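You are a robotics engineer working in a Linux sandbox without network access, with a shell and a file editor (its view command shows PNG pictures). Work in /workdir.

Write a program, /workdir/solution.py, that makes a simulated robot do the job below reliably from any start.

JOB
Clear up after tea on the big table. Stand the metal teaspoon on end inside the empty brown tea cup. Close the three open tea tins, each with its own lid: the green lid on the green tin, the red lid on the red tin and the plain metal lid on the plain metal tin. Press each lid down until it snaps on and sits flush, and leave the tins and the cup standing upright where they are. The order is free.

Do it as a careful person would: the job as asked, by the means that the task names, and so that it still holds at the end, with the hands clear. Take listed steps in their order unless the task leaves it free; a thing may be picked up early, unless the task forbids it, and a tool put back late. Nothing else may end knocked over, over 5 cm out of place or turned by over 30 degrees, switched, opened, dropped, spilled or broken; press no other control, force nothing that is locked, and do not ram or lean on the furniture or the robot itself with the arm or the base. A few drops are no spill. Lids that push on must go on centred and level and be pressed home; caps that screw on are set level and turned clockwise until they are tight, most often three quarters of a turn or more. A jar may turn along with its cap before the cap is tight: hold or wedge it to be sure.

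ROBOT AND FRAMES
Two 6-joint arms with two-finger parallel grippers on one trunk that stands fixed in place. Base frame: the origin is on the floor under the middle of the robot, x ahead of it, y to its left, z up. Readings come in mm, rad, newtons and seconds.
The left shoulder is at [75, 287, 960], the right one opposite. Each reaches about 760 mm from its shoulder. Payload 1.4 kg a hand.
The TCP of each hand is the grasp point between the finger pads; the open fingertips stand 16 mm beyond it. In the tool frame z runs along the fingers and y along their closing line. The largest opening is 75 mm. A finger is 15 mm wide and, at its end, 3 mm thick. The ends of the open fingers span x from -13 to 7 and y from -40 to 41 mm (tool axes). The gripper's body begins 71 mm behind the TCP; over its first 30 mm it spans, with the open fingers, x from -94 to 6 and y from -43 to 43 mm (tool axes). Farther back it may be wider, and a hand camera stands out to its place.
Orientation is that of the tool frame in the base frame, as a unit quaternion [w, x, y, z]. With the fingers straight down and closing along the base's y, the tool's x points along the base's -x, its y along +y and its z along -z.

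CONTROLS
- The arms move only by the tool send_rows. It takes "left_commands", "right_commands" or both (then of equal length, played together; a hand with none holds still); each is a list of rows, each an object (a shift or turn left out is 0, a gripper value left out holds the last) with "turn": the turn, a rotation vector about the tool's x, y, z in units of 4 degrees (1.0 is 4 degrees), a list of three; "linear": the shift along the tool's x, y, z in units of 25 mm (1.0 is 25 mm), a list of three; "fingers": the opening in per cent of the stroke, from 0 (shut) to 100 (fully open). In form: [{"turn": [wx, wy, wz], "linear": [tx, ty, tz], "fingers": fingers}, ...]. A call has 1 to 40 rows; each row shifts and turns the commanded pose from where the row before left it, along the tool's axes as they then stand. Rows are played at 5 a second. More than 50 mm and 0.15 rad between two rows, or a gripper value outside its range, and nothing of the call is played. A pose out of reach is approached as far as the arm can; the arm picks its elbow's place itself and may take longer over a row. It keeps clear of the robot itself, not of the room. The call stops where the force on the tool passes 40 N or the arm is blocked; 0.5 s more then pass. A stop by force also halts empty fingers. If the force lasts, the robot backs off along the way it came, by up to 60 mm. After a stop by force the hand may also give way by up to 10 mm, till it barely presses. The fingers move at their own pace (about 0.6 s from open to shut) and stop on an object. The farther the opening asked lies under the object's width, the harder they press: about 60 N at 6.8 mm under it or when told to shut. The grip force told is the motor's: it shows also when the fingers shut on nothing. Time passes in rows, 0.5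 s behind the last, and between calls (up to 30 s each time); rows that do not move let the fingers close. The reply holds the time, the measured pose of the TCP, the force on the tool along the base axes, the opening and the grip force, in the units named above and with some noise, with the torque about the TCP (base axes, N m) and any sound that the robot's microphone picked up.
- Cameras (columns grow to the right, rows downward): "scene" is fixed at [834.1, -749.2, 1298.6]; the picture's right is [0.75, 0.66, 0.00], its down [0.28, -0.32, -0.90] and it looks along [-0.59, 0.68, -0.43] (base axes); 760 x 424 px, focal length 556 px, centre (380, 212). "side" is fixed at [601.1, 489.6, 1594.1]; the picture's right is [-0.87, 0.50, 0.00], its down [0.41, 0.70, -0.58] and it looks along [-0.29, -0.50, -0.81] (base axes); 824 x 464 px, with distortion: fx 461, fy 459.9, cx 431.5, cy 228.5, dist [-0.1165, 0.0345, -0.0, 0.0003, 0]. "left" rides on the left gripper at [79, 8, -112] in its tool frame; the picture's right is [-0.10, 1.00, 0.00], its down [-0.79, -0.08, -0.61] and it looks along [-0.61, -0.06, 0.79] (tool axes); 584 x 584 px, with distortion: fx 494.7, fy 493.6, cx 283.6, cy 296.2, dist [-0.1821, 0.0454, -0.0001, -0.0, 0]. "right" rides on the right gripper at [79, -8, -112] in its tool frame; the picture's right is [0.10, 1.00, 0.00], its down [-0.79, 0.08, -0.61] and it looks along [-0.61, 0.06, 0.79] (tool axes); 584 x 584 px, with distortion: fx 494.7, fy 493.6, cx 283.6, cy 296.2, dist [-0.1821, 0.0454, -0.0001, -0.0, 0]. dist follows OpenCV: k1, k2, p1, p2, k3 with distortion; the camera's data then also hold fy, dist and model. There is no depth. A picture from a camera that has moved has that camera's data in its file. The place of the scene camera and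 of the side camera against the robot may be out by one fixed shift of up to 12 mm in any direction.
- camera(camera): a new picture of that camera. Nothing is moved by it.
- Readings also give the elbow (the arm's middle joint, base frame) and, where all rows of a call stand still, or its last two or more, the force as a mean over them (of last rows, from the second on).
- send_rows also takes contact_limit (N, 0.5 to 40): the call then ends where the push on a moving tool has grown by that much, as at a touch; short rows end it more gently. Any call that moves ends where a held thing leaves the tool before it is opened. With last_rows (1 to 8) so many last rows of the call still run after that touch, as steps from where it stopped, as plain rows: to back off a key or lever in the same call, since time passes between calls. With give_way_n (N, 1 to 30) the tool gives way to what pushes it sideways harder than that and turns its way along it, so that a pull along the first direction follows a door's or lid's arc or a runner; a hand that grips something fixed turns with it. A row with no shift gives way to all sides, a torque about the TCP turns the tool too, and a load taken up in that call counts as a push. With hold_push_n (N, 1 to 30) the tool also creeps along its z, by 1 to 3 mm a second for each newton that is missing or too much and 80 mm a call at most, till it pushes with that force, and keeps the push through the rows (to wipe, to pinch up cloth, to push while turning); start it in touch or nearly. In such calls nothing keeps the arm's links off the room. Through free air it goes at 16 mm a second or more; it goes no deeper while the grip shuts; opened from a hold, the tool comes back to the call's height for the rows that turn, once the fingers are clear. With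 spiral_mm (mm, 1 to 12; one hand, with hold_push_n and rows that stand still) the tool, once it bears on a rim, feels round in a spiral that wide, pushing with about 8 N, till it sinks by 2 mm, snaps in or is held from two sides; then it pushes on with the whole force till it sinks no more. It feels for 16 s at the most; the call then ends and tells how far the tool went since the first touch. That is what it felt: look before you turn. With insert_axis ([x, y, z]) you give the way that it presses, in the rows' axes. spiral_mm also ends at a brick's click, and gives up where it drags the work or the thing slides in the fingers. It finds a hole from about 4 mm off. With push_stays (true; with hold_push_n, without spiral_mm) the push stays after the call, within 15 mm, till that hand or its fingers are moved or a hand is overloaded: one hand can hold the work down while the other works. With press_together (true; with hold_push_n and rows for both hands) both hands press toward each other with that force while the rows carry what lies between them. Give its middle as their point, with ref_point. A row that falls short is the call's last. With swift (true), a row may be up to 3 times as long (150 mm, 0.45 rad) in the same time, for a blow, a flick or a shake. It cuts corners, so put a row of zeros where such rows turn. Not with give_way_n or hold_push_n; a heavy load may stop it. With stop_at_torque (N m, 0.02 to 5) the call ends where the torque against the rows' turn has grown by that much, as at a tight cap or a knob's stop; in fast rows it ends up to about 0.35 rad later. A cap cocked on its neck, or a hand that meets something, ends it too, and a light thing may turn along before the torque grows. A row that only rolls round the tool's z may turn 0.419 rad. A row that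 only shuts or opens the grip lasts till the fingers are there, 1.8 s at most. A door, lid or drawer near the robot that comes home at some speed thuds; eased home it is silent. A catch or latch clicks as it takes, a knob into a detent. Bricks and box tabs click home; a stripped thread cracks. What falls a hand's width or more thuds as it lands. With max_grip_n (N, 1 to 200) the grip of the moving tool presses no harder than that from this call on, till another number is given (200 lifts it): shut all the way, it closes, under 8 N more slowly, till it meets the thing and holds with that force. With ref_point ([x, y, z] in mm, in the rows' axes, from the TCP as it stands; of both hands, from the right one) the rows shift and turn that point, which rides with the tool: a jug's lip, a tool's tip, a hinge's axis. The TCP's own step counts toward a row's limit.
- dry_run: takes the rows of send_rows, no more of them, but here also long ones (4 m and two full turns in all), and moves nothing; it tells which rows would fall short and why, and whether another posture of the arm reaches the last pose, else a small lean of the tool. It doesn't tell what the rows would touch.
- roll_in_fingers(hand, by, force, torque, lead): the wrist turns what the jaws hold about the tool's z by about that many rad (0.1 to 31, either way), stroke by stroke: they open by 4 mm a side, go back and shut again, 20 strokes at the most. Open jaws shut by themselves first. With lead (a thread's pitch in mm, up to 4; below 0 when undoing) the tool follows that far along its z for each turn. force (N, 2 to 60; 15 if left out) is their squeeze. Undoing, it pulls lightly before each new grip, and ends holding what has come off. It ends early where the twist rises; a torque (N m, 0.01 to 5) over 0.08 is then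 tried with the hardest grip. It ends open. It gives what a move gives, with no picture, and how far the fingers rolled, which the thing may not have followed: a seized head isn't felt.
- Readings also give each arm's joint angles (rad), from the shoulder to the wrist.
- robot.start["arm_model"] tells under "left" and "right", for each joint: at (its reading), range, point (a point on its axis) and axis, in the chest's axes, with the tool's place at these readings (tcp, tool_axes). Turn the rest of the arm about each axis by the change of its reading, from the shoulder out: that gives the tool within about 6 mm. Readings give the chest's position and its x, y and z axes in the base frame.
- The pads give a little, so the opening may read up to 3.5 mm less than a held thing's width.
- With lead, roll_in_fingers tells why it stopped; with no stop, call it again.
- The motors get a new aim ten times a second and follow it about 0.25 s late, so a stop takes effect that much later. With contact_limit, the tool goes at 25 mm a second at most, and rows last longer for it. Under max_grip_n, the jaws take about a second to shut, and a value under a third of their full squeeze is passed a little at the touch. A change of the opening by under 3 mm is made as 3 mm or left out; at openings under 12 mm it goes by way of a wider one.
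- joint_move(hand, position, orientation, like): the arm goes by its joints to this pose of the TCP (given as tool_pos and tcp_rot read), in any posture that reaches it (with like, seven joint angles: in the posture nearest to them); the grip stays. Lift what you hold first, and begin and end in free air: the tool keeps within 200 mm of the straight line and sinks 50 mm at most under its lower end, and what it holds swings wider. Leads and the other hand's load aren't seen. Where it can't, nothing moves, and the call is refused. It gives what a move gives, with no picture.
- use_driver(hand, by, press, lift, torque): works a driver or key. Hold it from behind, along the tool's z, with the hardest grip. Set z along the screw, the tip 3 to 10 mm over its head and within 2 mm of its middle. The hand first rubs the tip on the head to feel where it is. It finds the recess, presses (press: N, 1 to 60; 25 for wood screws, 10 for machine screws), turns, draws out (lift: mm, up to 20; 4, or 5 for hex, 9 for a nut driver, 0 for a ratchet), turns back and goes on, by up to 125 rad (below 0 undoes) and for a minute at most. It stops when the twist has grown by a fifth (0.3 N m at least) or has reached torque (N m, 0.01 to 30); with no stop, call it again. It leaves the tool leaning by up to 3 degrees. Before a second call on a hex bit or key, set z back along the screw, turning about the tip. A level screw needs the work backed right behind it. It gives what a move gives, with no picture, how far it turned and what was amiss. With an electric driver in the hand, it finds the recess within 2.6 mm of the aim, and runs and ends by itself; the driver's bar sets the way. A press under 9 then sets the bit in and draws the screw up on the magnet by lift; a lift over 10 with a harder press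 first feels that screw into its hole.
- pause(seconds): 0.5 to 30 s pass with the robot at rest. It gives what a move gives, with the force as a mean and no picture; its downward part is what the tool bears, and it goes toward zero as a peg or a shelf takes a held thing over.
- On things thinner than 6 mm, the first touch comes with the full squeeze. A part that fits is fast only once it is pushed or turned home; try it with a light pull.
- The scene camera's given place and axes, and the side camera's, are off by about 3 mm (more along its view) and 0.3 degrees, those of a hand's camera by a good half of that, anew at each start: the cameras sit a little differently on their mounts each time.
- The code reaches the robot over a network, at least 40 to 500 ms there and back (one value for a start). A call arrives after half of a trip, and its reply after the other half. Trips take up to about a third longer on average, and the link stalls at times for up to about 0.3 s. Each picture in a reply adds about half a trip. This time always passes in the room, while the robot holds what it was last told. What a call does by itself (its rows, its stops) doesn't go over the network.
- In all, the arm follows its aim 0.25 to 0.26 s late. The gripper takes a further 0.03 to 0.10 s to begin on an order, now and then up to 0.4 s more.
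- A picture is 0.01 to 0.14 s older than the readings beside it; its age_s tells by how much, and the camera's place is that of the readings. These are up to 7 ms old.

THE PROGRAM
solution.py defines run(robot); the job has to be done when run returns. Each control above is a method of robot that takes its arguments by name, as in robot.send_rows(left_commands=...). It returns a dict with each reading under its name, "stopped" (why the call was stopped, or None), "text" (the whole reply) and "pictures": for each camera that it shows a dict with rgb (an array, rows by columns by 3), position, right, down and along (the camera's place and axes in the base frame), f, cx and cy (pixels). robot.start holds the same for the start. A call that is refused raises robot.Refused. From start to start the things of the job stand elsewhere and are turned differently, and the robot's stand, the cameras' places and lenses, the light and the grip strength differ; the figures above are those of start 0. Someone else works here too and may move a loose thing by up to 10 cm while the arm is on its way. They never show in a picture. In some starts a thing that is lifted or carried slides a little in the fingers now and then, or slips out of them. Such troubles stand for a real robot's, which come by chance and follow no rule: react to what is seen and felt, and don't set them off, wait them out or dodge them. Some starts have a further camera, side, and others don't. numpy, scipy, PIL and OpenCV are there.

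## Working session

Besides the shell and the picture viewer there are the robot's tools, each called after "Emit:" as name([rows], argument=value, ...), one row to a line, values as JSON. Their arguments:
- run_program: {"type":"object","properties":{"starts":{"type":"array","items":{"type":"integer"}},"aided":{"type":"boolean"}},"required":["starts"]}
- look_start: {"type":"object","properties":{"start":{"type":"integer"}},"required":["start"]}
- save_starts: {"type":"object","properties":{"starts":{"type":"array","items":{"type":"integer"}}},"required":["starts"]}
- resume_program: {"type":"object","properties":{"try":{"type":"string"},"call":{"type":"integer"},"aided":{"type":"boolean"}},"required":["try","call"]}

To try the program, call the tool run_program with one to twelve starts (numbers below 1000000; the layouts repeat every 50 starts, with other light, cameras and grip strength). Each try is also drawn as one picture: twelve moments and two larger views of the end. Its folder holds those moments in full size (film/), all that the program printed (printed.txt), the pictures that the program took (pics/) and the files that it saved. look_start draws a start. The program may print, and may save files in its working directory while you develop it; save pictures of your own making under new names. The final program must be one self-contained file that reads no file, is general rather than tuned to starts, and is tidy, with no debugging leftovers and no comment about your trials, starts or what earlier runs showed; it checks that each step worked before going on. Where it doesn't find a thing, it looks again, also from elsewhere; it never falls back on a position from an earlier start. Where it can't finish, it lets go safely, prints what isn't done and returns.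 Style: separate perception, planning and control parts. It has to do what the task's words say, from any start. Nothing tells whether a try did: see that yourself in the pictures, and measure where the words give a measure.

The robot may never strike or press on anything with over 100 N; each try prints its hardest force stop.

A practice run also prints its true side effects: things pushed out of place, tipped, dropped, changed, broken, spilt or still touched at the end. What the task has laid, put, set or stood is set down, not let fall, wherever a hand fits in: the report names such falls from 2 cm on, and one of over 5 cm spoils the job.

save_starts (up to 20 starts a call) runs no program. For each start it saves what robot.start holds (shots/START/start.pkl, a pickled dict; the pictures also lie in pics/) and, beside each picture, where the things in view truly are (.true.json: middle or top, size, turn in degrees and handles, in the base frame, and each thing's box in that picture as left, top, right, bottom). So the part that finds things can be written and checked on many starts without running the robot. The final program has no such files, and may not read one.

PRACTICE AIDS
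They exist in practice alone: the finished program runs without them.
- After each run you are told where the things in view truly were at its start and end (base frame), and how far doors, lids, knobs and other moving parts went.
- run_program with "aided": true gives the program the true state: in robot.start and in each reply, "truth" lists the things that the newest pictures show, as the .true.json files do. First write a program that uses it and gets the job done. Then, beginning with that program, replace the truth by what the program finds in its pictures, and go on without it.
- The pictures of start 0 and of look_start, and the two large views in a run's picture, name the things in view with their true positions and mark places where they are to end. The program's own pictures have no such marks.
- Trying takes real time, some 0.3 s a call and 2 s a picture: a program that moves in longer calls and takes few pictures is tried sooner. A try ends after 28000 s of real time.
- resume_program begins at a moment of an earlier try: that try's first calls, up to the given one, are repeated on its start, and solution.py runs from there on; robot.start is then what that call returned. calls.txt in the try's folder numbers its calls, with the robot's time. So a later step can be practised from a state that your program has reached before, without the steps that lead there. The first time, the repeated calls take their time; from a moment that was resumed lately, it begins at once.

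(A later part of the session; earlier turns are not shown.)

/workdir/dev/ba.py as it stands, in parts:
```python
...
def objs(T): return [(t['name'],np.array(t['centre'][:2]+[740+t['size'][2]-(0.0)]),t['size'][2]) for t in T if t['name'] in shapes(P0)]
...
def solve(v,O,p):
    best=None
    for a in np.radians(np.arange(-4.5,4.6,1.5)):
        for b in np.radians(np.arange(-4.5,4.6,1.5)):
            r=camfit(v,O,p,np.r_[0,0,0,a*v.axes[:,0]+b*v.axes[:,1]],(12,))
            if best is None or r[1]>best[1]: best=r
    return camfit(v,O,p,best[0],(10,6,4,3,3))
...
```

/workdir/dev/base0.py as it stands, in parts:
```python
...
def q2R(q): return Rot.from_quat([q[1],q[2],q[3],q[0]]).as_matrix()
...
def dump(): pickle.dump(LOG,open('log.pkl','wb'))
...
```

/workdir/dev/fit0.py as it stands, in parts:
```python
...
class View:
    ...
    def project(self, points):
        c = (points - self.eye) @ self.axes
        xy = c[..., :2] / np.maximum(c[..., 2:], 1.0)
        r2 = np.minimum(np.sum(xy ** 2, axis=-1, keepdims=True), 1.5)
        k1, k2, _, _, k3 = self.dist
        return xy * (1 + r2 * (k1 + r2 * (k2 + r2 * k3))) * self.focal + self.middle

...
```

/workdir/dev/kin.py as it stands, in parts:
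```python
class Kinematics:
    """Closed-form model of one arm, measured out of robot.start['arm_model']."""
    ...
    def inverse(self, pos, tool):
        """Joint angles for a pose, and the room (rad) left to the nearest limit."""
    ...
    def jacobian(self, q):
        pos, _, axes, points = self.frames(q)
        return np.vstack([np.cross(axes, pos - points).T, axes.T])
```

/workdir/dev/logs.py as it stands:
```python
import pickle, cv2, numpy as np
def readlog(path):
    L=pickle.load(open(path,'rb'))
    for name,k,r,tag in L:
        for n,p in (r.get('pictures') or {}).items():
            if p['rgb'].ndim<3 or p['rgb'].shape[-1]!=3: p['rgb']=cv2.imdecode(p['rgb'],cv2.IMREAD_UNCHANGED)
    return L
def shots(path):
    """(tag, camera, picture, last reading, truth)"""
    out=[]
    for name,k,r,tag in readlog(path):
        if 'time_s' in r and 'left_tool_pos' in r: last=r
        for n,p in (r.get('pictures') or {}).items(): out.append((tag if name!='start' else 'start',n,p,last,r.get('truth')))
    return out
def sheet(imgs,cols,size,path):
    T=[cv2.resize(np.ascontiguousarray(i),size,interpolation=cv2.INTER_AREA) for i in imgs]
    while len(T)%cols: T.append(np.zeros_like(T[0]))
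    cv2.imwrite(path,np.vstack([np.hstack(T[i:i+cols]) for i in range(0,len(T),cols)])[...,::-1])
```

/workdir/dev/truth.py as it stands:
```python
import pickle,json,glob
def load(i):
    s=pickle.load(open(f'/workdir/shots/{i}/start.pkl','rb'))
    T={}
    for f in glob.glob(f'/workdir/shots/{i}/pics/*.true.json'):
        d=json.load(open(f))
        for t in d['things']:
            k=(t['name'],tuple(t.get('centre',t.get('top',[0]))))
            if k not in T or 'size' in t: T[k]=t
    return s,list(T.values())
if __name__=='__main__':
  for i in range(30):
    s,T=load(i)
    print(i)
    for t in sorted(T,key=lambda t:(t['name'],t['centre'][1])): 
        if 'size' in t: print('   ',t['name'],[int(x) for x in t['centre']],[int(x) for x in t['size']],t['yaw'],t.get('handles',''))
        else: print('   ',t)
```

View /workdir/pics/a.png

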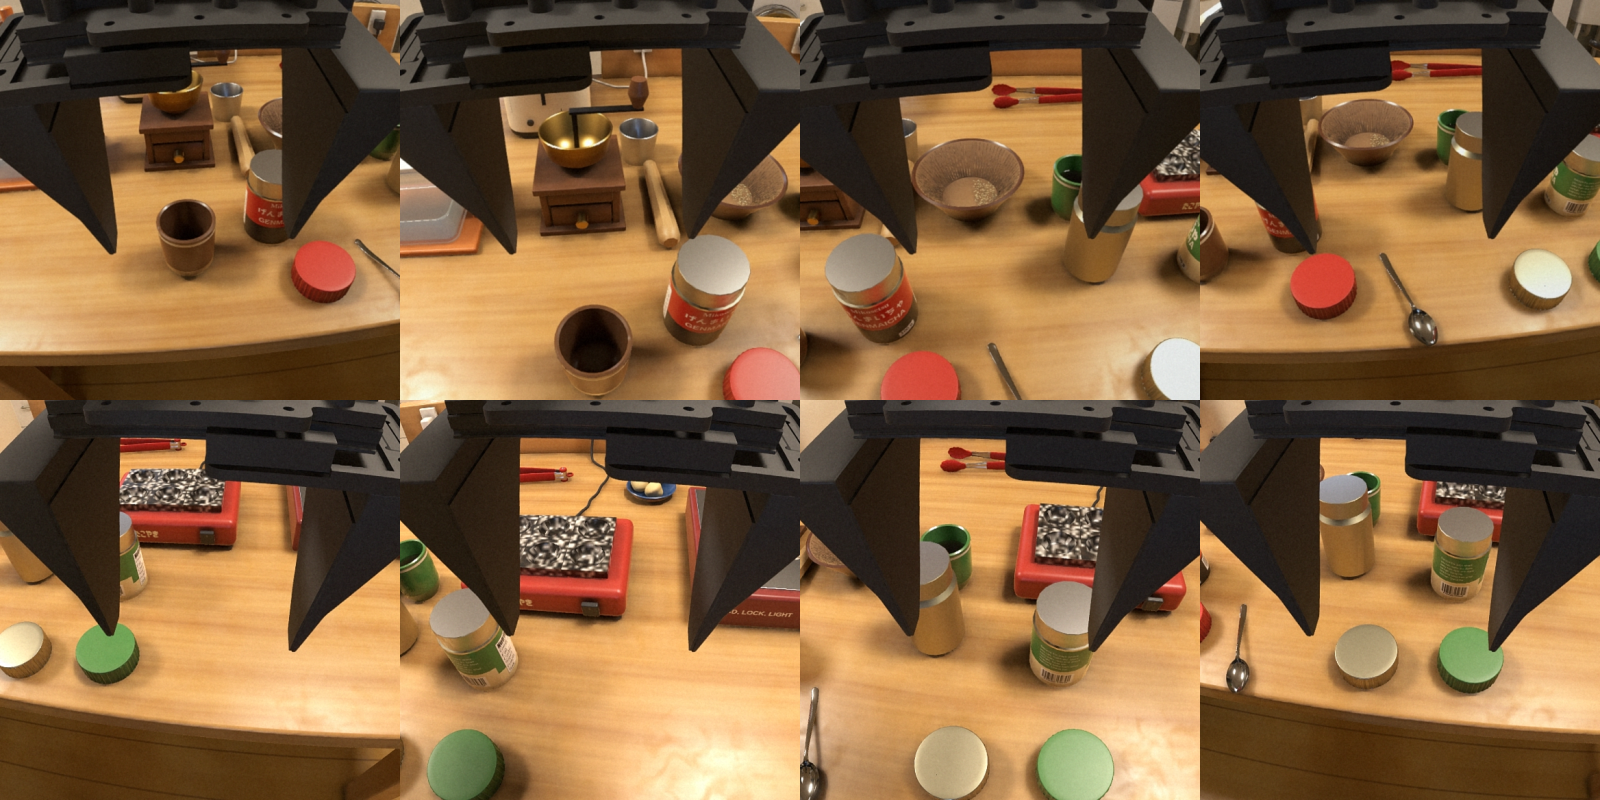

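```bash
cd /workdir; cat > dev/err.py <<'E'
import sys; sys.path.insert(0,'dev')
src=open('dev/ba.py').read().split("if __name__")[0]; exec(src)
from logs import shots
p=np.load('dev/p.npy'); OUT=[]
for st in (2,3,7,9,11,14):
    S=shots(f'runs/009_start{st}/log.pkl'); print('start',st)
    for tag,n,pic,last,tr in S:
        if tag=='start' or n not in('left','right'): continue
        tcp=np.array(last[n+'_tool_pos']); R=q2R(last[n+'_tcp_rot'])
        v=View(pic,(tcp,R),last[n+'_grip_width']); O=objs([t for t in tr if 'size' in t])
        if not O: continue
        x,sc,nf,sd=solve(v,O,p)
        d=x[:3]+np.cross(x[3:],tcp-v.eye)
        OUT.append((st,tag,n,x,sc,nf,sd,tcp,R,v.eye,np.array(last[n+'_joint angles'])))
        if sc>.35 and nf>80: print(f'  {tag:7s}{n[0]} {sc:.2f} {nf:3d} rot',np.degrees(x[3:]).round(1),'tcp',d.round(1),'sdrot',(sd[3:]*57).round(1))
pickle.dump(OUT,open('dev/err.pkl','wb'))
E
time python dev/err.py
```

```text
start 2
  survey l 0.74 146 rot [-0.6 -1.9 -2.8] tcp [-2.5 -3.7  1.9] sdrot [0.4 0.6 0.3]
  survey l 0.80 346 rot [-1.2 -0.6 -3.1] tcp [-2.1 -3.2 -0.5] sdrot [0.2 0.2 0.1]
  survey l 0.78 318 rot [-1.2  0.2 -3.1] tcp [-1.1 -4.7  0.1] sdrot [0.2 0.3 0.1]
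  rlid   l 0.79 446 rot [ 0.2 -0.8 -3.5] tcp [-1.4 -3.9  2.1] sdrot [0.1 0.1 0.1]
  rtin   l 0.80 350 rot [ 0.5 -1.  -3.4] tcp [-1.3 -3.2  0.4] sdrot [0.1 0.1 0.1]
  spoon  l 0.76 461 rot [-0.5  0.5 -3.4] tcp [-1.2 -3.5 -1.7] sdrot [0.1 0.2 0.1]
  survey r 0.81 553 rot [1.  0.5 0.2] tcp [ 0.7  0.8 -1.8] sdrot [0.1 0.2 0.1]
  survey r 0.78 354 rot [0.7 0.5 0.1] tcp [-0.4  0.4 -0.7] sdrot [0.1 0.2 0.1]
  survey r 0.79 466 rot [0.1 1.  0.4] tcp [ 0.2 -2.5 -2.2] sdrot [0.1 0.2 0.1]
  survey r 0.81 660 rot [-0.2  1.4  0.2] tcp [ 2.2 -3.  -1.4] sdrot [0.1 0.2 0.1]
  glid   r 0.78 308 rot [0.4 1.  0.5] tcp [ 3.   0.4 -1.3] sdrot [0.1 0.1 0.1]
  mlid   r 0.80 243 rot [-0.4  1.2  0.8] tcp [ 2.3 -1.8 -2. ] sdrot [0.2 0.2 0.1]
  gtin   r 0.70  97 rot [ 1.5  0.4 -0.8] tcp [-5.8 -6.2 -0.8] sdrot [0.3 0.4 3.1]
  mtin   r 0.78 375 rot [-0.4  1.1  0.6] tcp [ 2.  -1.9 -3. ] sdrot [0.1 0.2 0.1]
start 3
  survey l 0.78 140 rot [ 0.5  1.8 -1.9] tcp [ 0.8  1.4 -0.3] sdrot [0.7 0.5 0.4]
  survey l 0.67  83 rot [ 0.5  1.9 -1.5] tcp [-1.3  2.5 -0.2] sdrot [0.8 0.9 0.6]
  survey l 0.76 348 rot [ 2.2  0.8 -1.5] tcp [-1.2  4.5 -1.9] sdrot [0.2 0.3 0.1]
  survey l 0.78 359 rot [ 2.3  1.  -1.6] tcp [ 2.   6.6 -1.5] sdrot [0.2 0.3 0.2]
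  rlid   l 0.76 247 rot [ 2.7  1.  -1.4] tcp [ 1.9  6.3 -4.8] sdrot [0.1 0.2 0.1]
  rtin   l 0.79 254 rot [ 2.6  1.3 -1. ] tcp [-0.6  3.4 -4.9] sdrot [0.1 0.3 0.2]
  spoon  l 0.77 416 rot [ 2.5  0.6 -1.3] tcp [ 3.4  7.  -5.3] sdrot [0.1 0.1 0.1]
  cup    l 0.75 368 rot [ 1.4  1.5 -1.7] tcp [ 1.3  0.7 -2.8] sdrot [0.1 0.2 0.1]
  survey r 0.79 528 rot [ 1.3  0.8 -2.7] tcp [-2.4  0.7  1.6] sdrot [0.1 0.2 0.1]
  survey r 0.77 462 rot [ 1.3  0.7 -2.8] tcp [-3.7 -0.9  2.3] sdrot [0.2 0.2 0.1]
  survey r 0.79 637 rot [ 0.1  1.2 -2.5] tcp [-2.2 -3.6  2. ] sdrot [0.1 0.1 0.1]
  survey r 0.84 590 rot [-0.2  1.3 -2.7] tcp [-1.6 -4.9  1.6] sdrot [0.1 0.2 0.1]
  glid   r 0.77 341 rot [ 1.9  1.6 -2.1] tcp [-3.7 -1.8  0.3] sdrot [0.1 0.1 0.1]
  mlid   r 0.75 347 rot [ 1.   2.2 -2.1] tcp [-4.3 -5.4  0.4] sdrot [0.1 0.1 0.1]
  gtin   r 0.71 217 rot [ 2.1  1.  -0.4] tcp [-3.8 -0.9 -0.5] sdrot [0.1 0.2 0.8]
  mtin   r 0.80 354 rot [ 1.2  2.1 -1.8] tcp [-3.8 -5.7 -1.5] sdrot [0.1 0.2 0.1]
start 7
  survey l 0.81 255 rot [ 0.8 -3.2  1.4] tcp [2.8 0.5 2.2] sdrot [0.2 0.4 0.2]
  survey l 0.81 268 rot [ 0.5 -3.9  1.5] tcp [-1.1  0.9  2.4] sdrot [0.2 0.2 0.3]
  survey l 0.78 477 rot [-0.8 -3.7  1.4] tcp [-0.4 -9.7  1.2] sdrot [0.1 0.2 0.1]
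  survey l 0.78 451 rot [-1.4 -3.1  1.5] tcp [  0.5 -11.2   2.5] sdrot [0.1 0.2 0.1]
  rlid   l 0.79 410 rot [-0.6 -3.1  1.4] tcp [-0.9 -5.4  8.1] sdrot [0.  0.1 0.1]
  rtin   l 0.76 192 rot [-0.8 -3.1 -0.9] tcp [-0.5 -3.4  9.3] sdrot [0.2 0.3 0.3]
  spoon  l 0.73 356 rot [-1.1 -2.9  1.3] tcp [ 0.3 -8.3  3.7] sdrot [0.1 0.2 0.1]
  cup    l 0.78 183 rot [ 0.2 -3.3  0.8] tcp [2.4 0.  5.9] sdrot [0.2 0.2 1.1]
  survey r 0.82 275 rot [2.9 1.7 1.4] tcp [ 3.2  1.5 -2.8] sdrot [0.2 0.3 0.1]
  survey r 0.75 281 rot [2.6 1.3 1.2] tcp [ 0.  -0.4 -3.6] sdrot [0.2 0.2 0.1]
  survey r 0.78 421 rot [0.5 2.8 1.4] tcp [ 0.8 -5.5 -3.5] sdrot [0.2 0.2 0.1]
  survey r 0.80 528 rot [0.  3.  1.3] tcp [ 1.2 -7.5 -4.3] sdrot [0.1 0.2 0.1]
  glid   r 0.79 386 rot [0.4 2.2 2.4] tcp [ 3.  -1.1 -4.9] sdrot [0.1 0.1 0.1]
  mlid   r 0.81 219 rot [-0.7  2.2  2.2] tcp [ 3.2 -5.3 -5.9] sdrot [0.1 0.2 0.1]
  gtin   r 0.77 321 rot [0.1 2.5 2.4] tcp [ 2.2 -2.8 -6.3] sdrot [0.1 0.2 0.1]
  mtin   r 0.76 206 rot [-1.3  2.8  2.3] tcp [ 4.9 -6.3 -8.8] sdrot [0.2 0.2 0.1]
start 9
  survey l 0.80 217 rot [ 1.5 -0.5 -1.5] tcp [-1.7  0.5  1.1] sdrot [0.4 0.4 0.2]
  survey l 0.81 429 rot [ 1.6 -1.5 -1.4] tcp [-1.8 -1.2  0.1] sdrot [0.1 0.2 0.1]
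  survey l 0.77 589 rot [ 1.5 -1.5 -1.4] tcp [-0.2 -0.7 -0.7] sdrot [0.1 0.2 0.1]
  rlid   l 0.77 292 rot [ 2.  -1.  -0.8] tcp [-0.3  0.8  2. ] sdrot [0.1 0.2 0.1]
  rtin   l 0.82 351 rot [ 2.1 -1.5 -0.5] tcp [-1.2  0.4  0.8] sdrot [0.1 0.1 0.1]
  spoon  l 0.78 498 rot [ 1.6 -1.6 -1.4] tcp [ 0.8 -0.2 -0.2] sdrot [0.1 0.2 0.1]
  survey r 0.79 290 rot [-2.8  0.8  3.8] tcp [-2.5 -0.9  2. ] sdrot [0.3 0.3 0.2]
  survey r 0.74 206 rot [-2.2  0.7  3.7] tcp [-1.5 -3.3  0.4] sdrot [0.3 0.4 0.3]
  survey r 0.50 577 rot [-3.6  0.8  2.7] tcp [4.5 0.6 4.1] sdrot [0.1 0.2 0.1]
  survey r 0.36 663 rot [-1.3 -1.8  0.8] tcp [-11.9  -0.7  -8.1] sdrot [0.2 0.3 0.1]
  glid   r 0.41 428 rot [-4.2 -1.4 -2.7] tcp [ 0.4  0.5 -1.4] sdrot [0.1 0.2 0.1]
  mlid   r 0.77 386 rot [-4.2 -1.8  2.8] tcp [ 4.6 -4.8  0.9] sdrot [0.1 0.1 0.1]
  gtin   r 0.74 346 rot [-4.3 -0.7  2.3] tcp [ 1.4 -3.4  0.2] sdrot [0.1 0.2 0.1]
  mtin   r 0.85 360 rot [-4.  -2.2  2. ] tcp [ 3.7 -3.6 -1.7] sdrot [0.1 0.1 0.1]
start 11
  survey l 0.79  95 rot [ 1.9 -3.4 -1.7] tcp [-0.   4.   3.9] sdrot [0.9 0.7 0.4]
  survey l 0.69 116 rot [ 2.  -3.6 -1. ] tcp [-2.6 -1.3  2.5] sdrot [0.5 0.7 0.4]
  survey l 0.79 439 rot [-0.  -3.9 -1.3] tcp [-3.5 -7.5  0.7] sdrot [0.2 0.3 0.1]
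  survey l 0.79 382 rot [-0.6 -3.5 -1.2] tcp [-2.2 -8.4  2.1] sdrot [0.2 0.3 0.2]
  rlid   l 0.76 347 rot [ 0.  -3.7 -0.8] tcp [-4.6 -6.5  8. ] sdrot [0.1 0.1 0.1]
  rtin   l 0.79 286 rot [ 0.5 -3.8 -0.6] tcp [-5.9 -7.9  6.9] sdrot [0.1 0.2 0.1]
  spoon  l 0.76 454 rot [-0.8 -3.5 -1.2] tcp [-5.7 -8.6  1.5] sdrot [0.1 0.1 0.1]
  cup    l 0.75 368 rot [ 1.  -4.  -0.9] tcp [-2.3 -2.2  2.6] sdrot [0.1 0.1 0.1]
  survey r 0.69 323 rot [1.  4.9 0.5] tcp [0.5 3.7 0.1] sdrot [0.2 0.4 0.2]
  survey r 0.75 543 rot [0.6 4.7 0.5] tcp [-0.6  1.1 -1. ] sdrot [0.2 0.2 0.1]
  survey r 0.77 676 rot [-2.5  4.3  0.8] tcp [  2.9 -10.9  -4. ] sdrot [0.1 0.2 0. ]
  survey r 0.79 330 rot [-3.3  4.5  0.8] tcp [  5.2 -14.6  -2. ] sdrot [0.2 0.4 0.1]
  glid   r 0.75 248 rot [-0.1  5.1  0.9] tcp [ 1.1  1.4 -8.5] sdrot [0.1 0.1 0.1]
  mlid   r 0.39 235 rot [-1.9  5.  -3.2] tcp [  2.2 -10.2 -10.4] sdrot [0.1 0.2 0.1]
  gtin   r 0.65 217 rot [0.  5.  0.1] tcp [-2.2  2.7 -9.5] sdrot [0.2 0.2 2.7]
  mtin   r 0.74 367 rot [-2.7  5.   1. ] tcp [  3.3 -10.1 -14.2] sdrot [0.1 0.2 0.1]
start 14
  survey l 0.77  87 rot [ 1.3 -2.1 -0.6] tcp [0.3 1.1 3.1] sdrot [1.  1.  2.5]
  survey l 0.77 269 rot [ 0.8 -2.5 -0.7] tcp [-0.9  3.7  1.2] sdrot [0.3 0.3 0.2]
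  survey l 0.80 484 rot [ 0.2 -2.3 -0.9] tcp [ 0.6 -3.1  0.8] sdrot [0.2 0.2 0.1]
  survey l 0.76 488 rot [-0.5 -2.  -1. ] tcp [ 1.8 -1.7  0.7] sdrot [0.1 0.2 0.1]
  rlid   l 0.76 325 rot [ 0.7 -2.4 -0.6] tcp [ 2.6 -0.6  5.7] sdrot [0.1 0.1 0.1]
  rtin   l 0.77 206 rot [ 0.8 -2.  -0.2] tcp [ 0.6 -0.2  6.4] sdrot [0.2 0.3 0.2]
  spoon  l 0.75 435 rot [-0.3 -2.  -1. ] tcp [ 1.1 -2.8  2.6] sdrot [0.1 0.2 0.1]
  cup    l 0.64 102 rot [ 0.9 -0.8 -0.2] tcp [ 0.2 -0.7 -1.1] sdrot [1.  0.5 2.1]
  survey r 0.80 251 rot [-0.   0.8  2.5] tcp [0.8 0.6 2.5] sdrot [0.4 0.4 0.2]
  survey r 0.75 331 rot [0.3 0.3 2.2] tcp [-1.3 -1.9 -0.5] sdrot [0.2 0.3 0.2]
  survey r 0.76 573 rot [-0.7  0.5  2.5] tcp [ 0.9 -3.5 -0.3] sdrot [0.1 0.2 0.1]
  survey r 0.79 698 rot [-0.7  0.6  2.6] tcp [ 2.  -4.9 -1.1] sdrot [0.1 0.2 0.1]
  glid   r 0.78 430 rot [-1.4  0.3  2.4] tcp [ 2.5 -1.8 -0.1] sdrot [0.1 0.1 0.1]
  mlid   r 0.73 369 rot [-1.8 -0.2  2.4] tcp [ 2.5 -2.4 -0.2] sdrot [0.1 0.1 0.1]
  gtin   r 0.76 362 rot [-1.5  0.6  2.5] tcp [ 1.  -2.2 -0.7] sdrot [0.1 0.1 0.1]
  mtin   r 0.78 333 rot [-2.1  0.3  2.3] tcp [ 2.5 -4.6 -1.8] sdrot [0.1 0.2 0.1]
real	1m11.172s
user	1m13.421s
sys	0m1.367s
```

```bash
cd /workdir; cat > dev/err2.py <<'E'
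import sys; sys.path.insert(0,'dev')
exec(open('dev/base0.py').read()+open('dev/src/00_head.py').read()+open('dev/kin.py').read())
from logs import readlog
OUT=pickle.load(open('dev/err.pkl','rb'))
for st in (2,3,7,9,11,14):
    s=readlog(f'runs/009_start{st}/log.pkl')[0][2]
    for n in ('left','right'):
        K=Kinematics(s['arm_model'][n],np.array(s['chest position']))
        D=[o for o in OUT if o[0]==st and o[2]==n and o[4]>.7 and o[5]>140]
        A=[];b=[];W=[]
        for _,tag,_,x,sc,nf,sd,tcp,R,eye,q in D:
            qq=K.inverse(tcp,R)[0]; J=K.jacobian(qq)
            M=np.zeros((6,12)); M[:,:6]=J; M[:3,6:9]=R; M[3:,9:]=R; M[:3,9:]=np.cross(R.T,tcp-eye).T
            A.append(M); b.append(np.r_[x[:3]+np.cross(x[3:],tcp-eye),x[3:]]); W.append(1/np.r_[np.full(3,1.)+sd[3:].max()*200,np.hypot(sd[3:],.002)])
        A=np.array(A);b=np.array(b);W=np.array(W)
        pr=np.diag(1/np.r_[[.015]*3,[.05]*3,[2.]*3,[.004]*3]**2)
        AW=(A*W[:,:,None]).reshape(-1,12); x=np.linalg.solve(AW.T@AW+pr,AW.T@(b*W).ravel())
        res=b-A@x
        print(st,n,len(D),'dq',np.degrees(x[:6]).round(1),'cam',x[6:9].round(1),np.degrees(x[9:]).round(1),'rms',np.sqrt((res**2).mean(0)).round(4)*[1,1,1,57,57,57])
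E
python dev/err2.py
```

```text
2 left 6 dq [ 0.1 -0.1  0.  -0.7  1.2  3.2] cam [ 1.6 -2.5 -0.1] [-0.   0.1  0.1] rms [1.74 0.59 1.47 0.15 0.47 0.22]
2 right 7 dq [-0.5  0.5 -0.6  1.2 -0.9 -0.8] cam [-2.4  0.1  2.4] [ 0.1 -0.1 -0. ] rms [0.83 0.77 0.69 0.1  0.21 0.15]
3 left 6 dq [-0.1  1.4 -1.2  2.  -1.1  1.7] cam [-1.5  1.5 -0. ] [ 0.1 -0.1 -0. ] rms [1.38 1.87 0.8  0.14 0.26 0.21]
3 right 8 dq [-0.6  0.3 -0.2  1.3 -0.6  2. ] cam [-0.6 -2.1 -2. ] [-0.2 -0.2  0.1] rms [0.78 1.33 0.53 0.2  0.23 0.59]
7 left 8 dq [-0.7 -1.7  1.3 -3.  -0.7 -2. ] cam [ 3.5 -2.1 -1. ] [-0.  -0.   0.1] rms [2.33 3.84 2.18 0.25 0.29 0.83]
7 right 8 dq [-1.1  1.4 -1.1  2.2 -2.2 -2.5] cam [-4.2 -1.3  2.2] [-0.1 -0.1  0. ] rms [1.21 2.25 1.17 0.29 0.37 0.19]
9 left 6 dq [-0.5 -0.2  0.1 -0.2 -1.9  1.1] cam [ 1.6 -2.9 -0.1] [-0.1 -0.1  0.1] rms [0.6  0.67 0.92 0.27 0.23 0.14]
9 right 5 dq [ 0.2  0.3 -0.5  1.   2.5 -3.9] cam [-1.   3.9  0.7] [ 0.1 -0.1 -0.1] rms [0.78 2.06 0.52 0.31 0.15 0.2 ]
11 left 6 dq [-1.  -1.7  1.7 -3.2 -1.4  0.4] cam [ 7.2 -4.9 -0.5] [-0.2 -0.1  0.2] rms [1.87 1.28 2.86 0.17 0.18 0.14]
11 right 5 dq [-0.6  2.6 -2.4  5.2 -0.  -1.4] cam [-9.7 -0.6  1.9] [-0.1 -0.2  0. ] rms [2.01 3.3  2.64 0.09 0.33 0.21]
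14 left 6 dq [-0.3 -1.1  0.7 -1.6 -0.8  0.7] cam [ 2.1 -1.3  0.1] [-0.1  0.   0. ] rms [1.32 1.54 1.68 0.19 0.26 0.16]
14 right 8 dq [-0.2  0.5 -0.7  1.1  0.3 -2.8] cam [-2.   0.4  0.6] [-0.3  0.  -0. ] rms [0.66 1.37 0.83 0.2  0.29 0.19]
```

```bash
cd /workdir; cat > dev/err2.py <<'E'
import sys; sys.path.insert(0,'dev')
exec(open('dev/base0.py').read()+open('dev/src/00_head.py').read()+open('dev/kin.py').read())
from logs import readlog
OUT=pickle.load(open('dev/err.pkl','rb'))
for mode in ('base','free'):
  print(mode)
  for st in (2,3,7,9,11,14):
    s=readlog(f'runs/009_start{st}/log.pkl')[0][2]
    for n in ('left','right'):
        K=Kinematics(s['arm_model'][n],np.array(s['chest position']))
        D=[o for o in OUT if o[0]==st and o[2]==n and o[4]>.7 and o[5]>140 and o[6][5]<.01]
        A=[];b=[];W=[]
        for _,tag,_,x,sc,nf,sd,tcp,R,eye,q in D:
            qq=K.inverse(tcp,R)[0]; J=K.jacobian(qq)
            M=np.zeros((6,15)); M[:,:6]=J; M[:3,6:9]=R; M[3:,9:12]=R; M[:3,9:12]=np.cross(R.T,tcp-eye).T; M[:3,12:]=np.eye(3)
            A.append(M); b.append(np.r_[x[:3]+np.cross(x[3:],tcp-eye),x[3:]]); W.append(1/np.r_[np.full(3,.5)+sd[3:].max()*150,np.hypot(sd[3:],.002)])
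        A=np.array(A);b=np.array(b);W=np.array(W)
        pr=np.diag(1/np.r_[[.015 if mode=='base' else .05]*3,[.05]*3,[2. if mode=='base' else 20]*3,[.004]*3,[10. if mode=='base' else .1]*3]**2)
        AW=(A*W[:,:,None]).reshape(-1,15); x=np.linalg.solve(AW.T@AW+pr,AW.T@(b*W).ravel())
        res=b-A@x
        print(st,n[0],len(D),'dq',np.degrees(x[:6]).round(1),'cam',x[6:9].round(1),'base',x[12:].round(1),'rms',np.sqrt((res**2).mean(0)).round(4)*[1,1,1,57,57,57])
E
python dev/err2.py
```

```text
base
2 l 6 dq [ 0.6  0.4 -0.1 -1.   1.3  3.7] cam [-0.1 -0.1  0.1] base [-6.  -3.7  1.8] rms [0.99 0.84 0.88 0.16 0.46 0.21]
2 r 7 dq [-0.4  0.2 -0.5  1.5 -0.8 -0.7] cam [-1.7 -0.2  1.2] base [ 2.7  0.2 -2.2] rms [0.64 0.4  0.7  0.1  0.21 0.15]
3 l 6 dq [-0.3  0.4 -0.1  2.  -1.1  1.5] cam [1.  1.  0.3] base [ 7.  -2.   0.1] rms [0.94 1.02 0.82 0.12 0.27 0.21]
3 r 7 dq [-0.4  0.   0.1  1.2 -0.6  2.3] cam [ 1.2  0.4 -1. ] base [ 3.6 -3.3  1.4] rms [0.47 0.61 0.56 0.17 0.24 0.07]
7 l 7 dq [ 0.1  0.4 -0.1 -3.6 -0.7 -1.1] cam [0.6 0.5 0.1] base [-14.3  -4.    5. ] rms [1.28 0.78 0.6  0.2  0.29 0.87]
7 r 8 dq [-0.7  0.2 -0.1  2.4 -2.1 -2.1] cam [-1.4 -0.9  1.6] base [ 8.8 -0.6 -1.9] rms [0.79 0.83 0.89 0.34 0.36 0.19]
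9 l 6 dq [-0.3 -0.   0.2 -0.4 -1.8  1.4] cam [ 0.5 -0.4  0.3] base [-3.1 -3.8  1.2] rms [0.82 0.68 0.64 0.23 0.22 0.14]
9 r 5 dq [-0.2  0.   0.6  0.2  2.4 -4.3] cam [ 0.2  1.6 -0.5] base [2.  6.8 2.7] rms [0.28 0.65 0.52 0.26 0.14 0.18]
11 l 6 dq [-0.4  0.6 -0.3 -3.5 -1.3  1. ] cam [ 0.1 -0.9 -0.7] base [-17.9  -0.7   3.9] rms [0.84 1.01 0.44 0.07 0.15 0.14]
11 r 5 dq [-0.3  0.3  0.1  5.1 -0.  -1.2] cam [-1.2 -1.1  0.4] base [19.8  2.  -1.7] rms [0.52 0.7  1.02 0.09 0.33 0.21]
14 l 6 dq [ 0.1 -0.1 -0.  -1.9 -0.8  1.1] cam [-1.2  1.1  0.5] base [-8.8 -2.2  2. ] rms [0.8  0.87 0.58 0.16 0.26 0.15]
14 r 8 dq [-0.2  0.1 -0.   1.   0.2 -2.8] cam [-1.1 -0.5  0.4] base [2.7 1.8 0.4] rms [0.65 0.84 1.02 0.2  0.29 0.19]
free
2 l 6 dq [ 0.3 -0.  -0.2 -0.5  1.3  3.5] cam [ 2.5 -4.3  0.2] base [-0. -0.  0.] rms [1.39 0.47 1.45 0.15 0.47 0.21]
2 r 7 dq [-0.5  0.3 -0.5  1.4 -0.9 -0.7] cam [-3.4  0.   3.5] base [ 0. -0. -0.] rms [0.7  0.66 0.68 0.1  0.21 0.15]
3 l 6 dq [-0.1  1.5 -1.4  2.1 -1.1  1.7] cam [-1.2  1.8 -0.3] base [ 0. -0.  0.] rms [1.22 1.89 0.88 0.14 0.27 0.21]
3 r 7 dq [-0.6  0.5 -0.2  1.1 -0.6  2.1] cam [-0.4 -2.5 -2.9] base [ 0. -0. -0.] rms [0.69 1.13 0.64 0.15 0.24 0.07]
7 l 7 dq [-0.9 -1.7  1.6 -3.4 -0.7 -2.1] cam [ 3.5 -1.4 -2.2] base [-0.1 -0.   0. ] rms [2.21 3.69 2.31 0.27 0.3  0.85]
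7 r 8 dq [-1.1  1.3 -1.   2.3 -2.2 -2.4] cam [-4.9 -1.9  2.9] base [ 0.  0. -0.] rms [0.98 2.31 1.09 0.29 0.38 0.19]
9 l 6 dq [-0.4 -0.2 -0.  -0.1 -1.9  1.3] cam [ 2.1 -3.9  0.2] base [-0. -0.  0.] rms [0.55 0.52 1.   0.26 0.22 0.14]
9 r 5 dq [-0.1  0.2 -0.3  1.   2.4 -4.3] cam [-1.8  6.6  0.8] base [0. 0. 0.] rms [0.99 1.48 0.69 0.26 0.14 0.19]
11 l 6 dq [-0.9 -1.6  1.6 -3.1 -1.4  0.6] cam [ 7.8 -6.3 -0.1] base [-0.  0.  0.] rms [1.2  1.46 2.91 0.19 0.19 0.15]
11 r 5 dq [-0.7  2.5 -2.5  5.7 -0.1 -1.6] cam [-11.7   0.4   3.9] base [ 0.  0. -0.] rms [0.87 2.9  2.87 0.07 0.34 0.2 ]
14 l 6 dq [-0.3 -1.2  0.8 -1.7 -0.8  0.8] cam [ 2.  -1.7  0.5] base [-0. -0.  0.] rms [1.16 1.61 1.69 0.19 0.25 0.16]
14 r 8 dq [-0.3  0.5 -0.7  1.2  0.2 -2.9] cam [-2.1  0.8  0.9] base [ 0.  0. -0.] rms [0.61 1.33 0.85 0.19 0.29 0.19]
```

```bash
cd /workdir; python -c "
import sys; sys.path.insert(0,'dev')
from logs import *
I=[];J=[]
for st in (2,3,7,9,11,14):
    S=shots(f'runs/009_start{st}/log.pkl')
    I+=[s[2]['rgb'][::-1,::-1][200:,100:484] for s in S if s[0]=='cup']; J+=[s[2]['rgb'][::-1,::-1][200:,100:484] for s in S if s[0]=='spoon']
sheet(I+J,6,(300,300),'pics/a.png')
"
```

```text
(no output)
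```

View /workdir/pics/a.png

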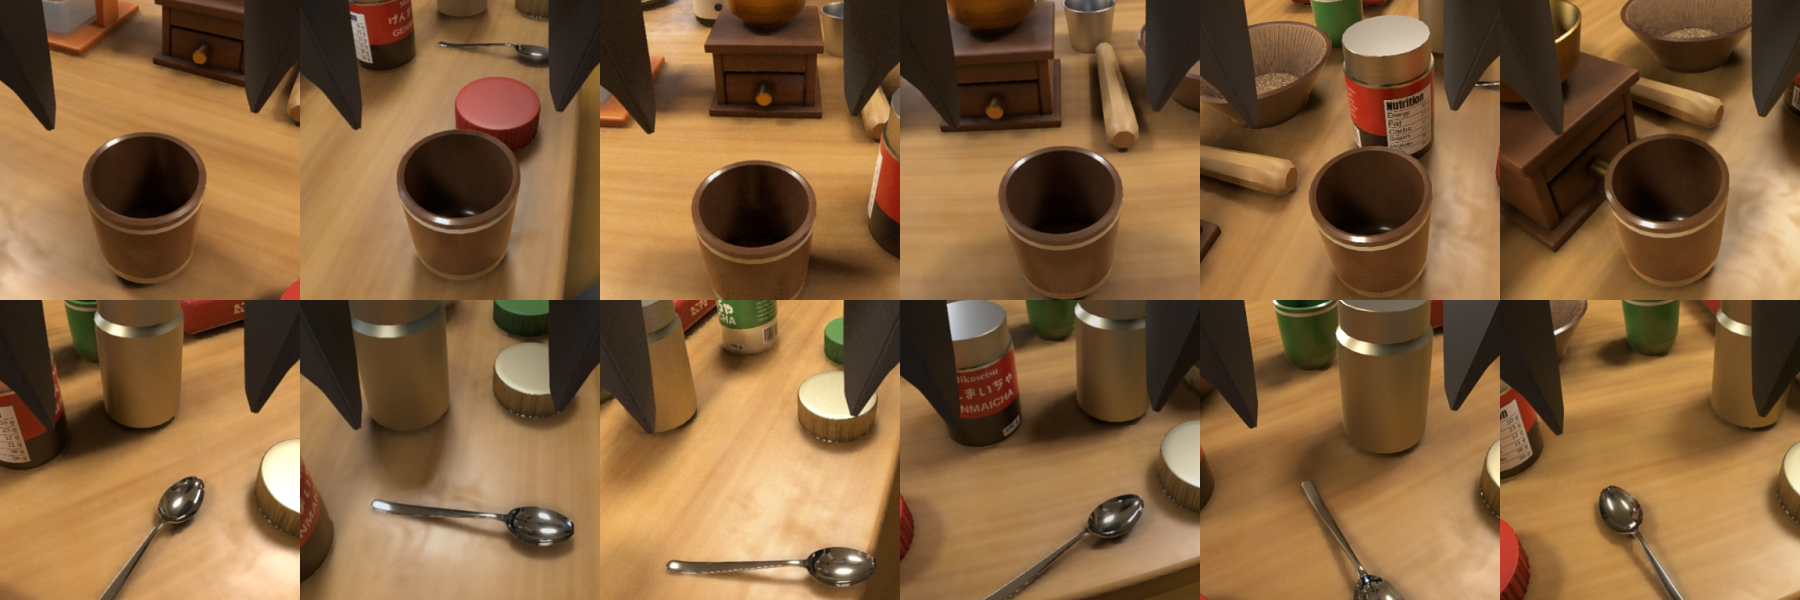

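```bash
cd /workdir; cat > dev/t6.py <<'E'
import sys; sys.path.insert(0,'dev')
exec(open('dev/base0.py').read()+open('dev/src/00_head.py').read()+open('dev/fit0.py').read())
from logs import *
I=[]
for st in (2,7,11):
    S=shots(f'runs/009_start{st}/log.pkl')
    for n in ('left','right'):
        tag,_,pic,last,tr=[s for s in S if s[0]=='survey' and s[1]==n][1]
        tcp=np.array(last[n+'_tool_pos']); R=q2R(last[n+'_tcp_rot'])
        v=View(pic,(tcp,R),75)
        print(st,n,tcp,last[n+'_tcp_rot'],R.T@(v.eye-tcp),R.T@v.axes[:,2],pic['position'],pic['along'],last[n+'_grip_width'])
        im=cv2.resize((255*(v.rgb/255.)**.6).astype(np.uint8),None,fx=3,fy=3,interpolation=cv2.INTER_CUBIC)
        for s in (-1,1):
            P=np.array([[7,0,16],[-7,0,16],[7,3,16],[7,9,-12],[-20,0,-12],[7,0,-12]])+[0,37.5,0]
            px=(v.project(tcp+(P*[1,s,1])@R.T)+.5)*3-.5
            for p in px: cv2.circle(im,tuple(int(round(a)) for a in p),3,(0,255,0),-1)
        I.append(im[::-1,::-1][700:1200,250:1500])
sheet(I,2,(875,350),'pics/a.png')
E
python dev/t6.py
```

```text
2 left [416.9 340.4 999.1] [0.049, 0.0, 0.999, -0.003] [  78.84    7.35 -112.8 ] [-0.61 -0.06  0.79] [ 327.4  348.4 1103.6] [ 0.68 -0.06 -0.73] 75.0
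2 right [ 418.  -340.5 1000.3] [0.048, -0.003, 0.999, 0.004] [  78.75   -7.23 -112.23] [-0.61  0.06  0.79] [ 328.9 -349.1 1104.4] [ 0.68  0.07 -0.73] 75.0
7 left [ 417.4  339.9 1000.9] [0.045, 0.0, 0.999, -0.003] [  79.29    7.55 -112.73] [-0.61 -0.06  0.79] [ 328.3  348.1 1106. ] [ 0.68 -0.07 -0.73] 75.0
7 right [ 419.2 -340.8 1001.7] [0.05, -0.001, 0.999, 0.0] [  78.34   -7.43 -111.88] [-0.61  0.06  0.79] [ 330.1 -348.4 1105.2] [ 0.69  0.06 -0.73] 75.0
11 left [ 417.7  338.8 1000.9] [0.044, 0.0, 0.999, -0.003] [  78.47    8.14 -112.99] [-0.61 -0.06  0.79] [ 329.6  347.6 1106.5] [ 0.68 -0.07 -0.73] 75.2
11 right [ 421.1 -341.6  998.8] [0.049, 0.0, 0.999, 0.002] [  79.74   -7.27 -111.87] [-0.61  0.06  0.79] [ 330.8 -349.3 1102.3] [ 0.68  0.06 -0.73] 75.2
```

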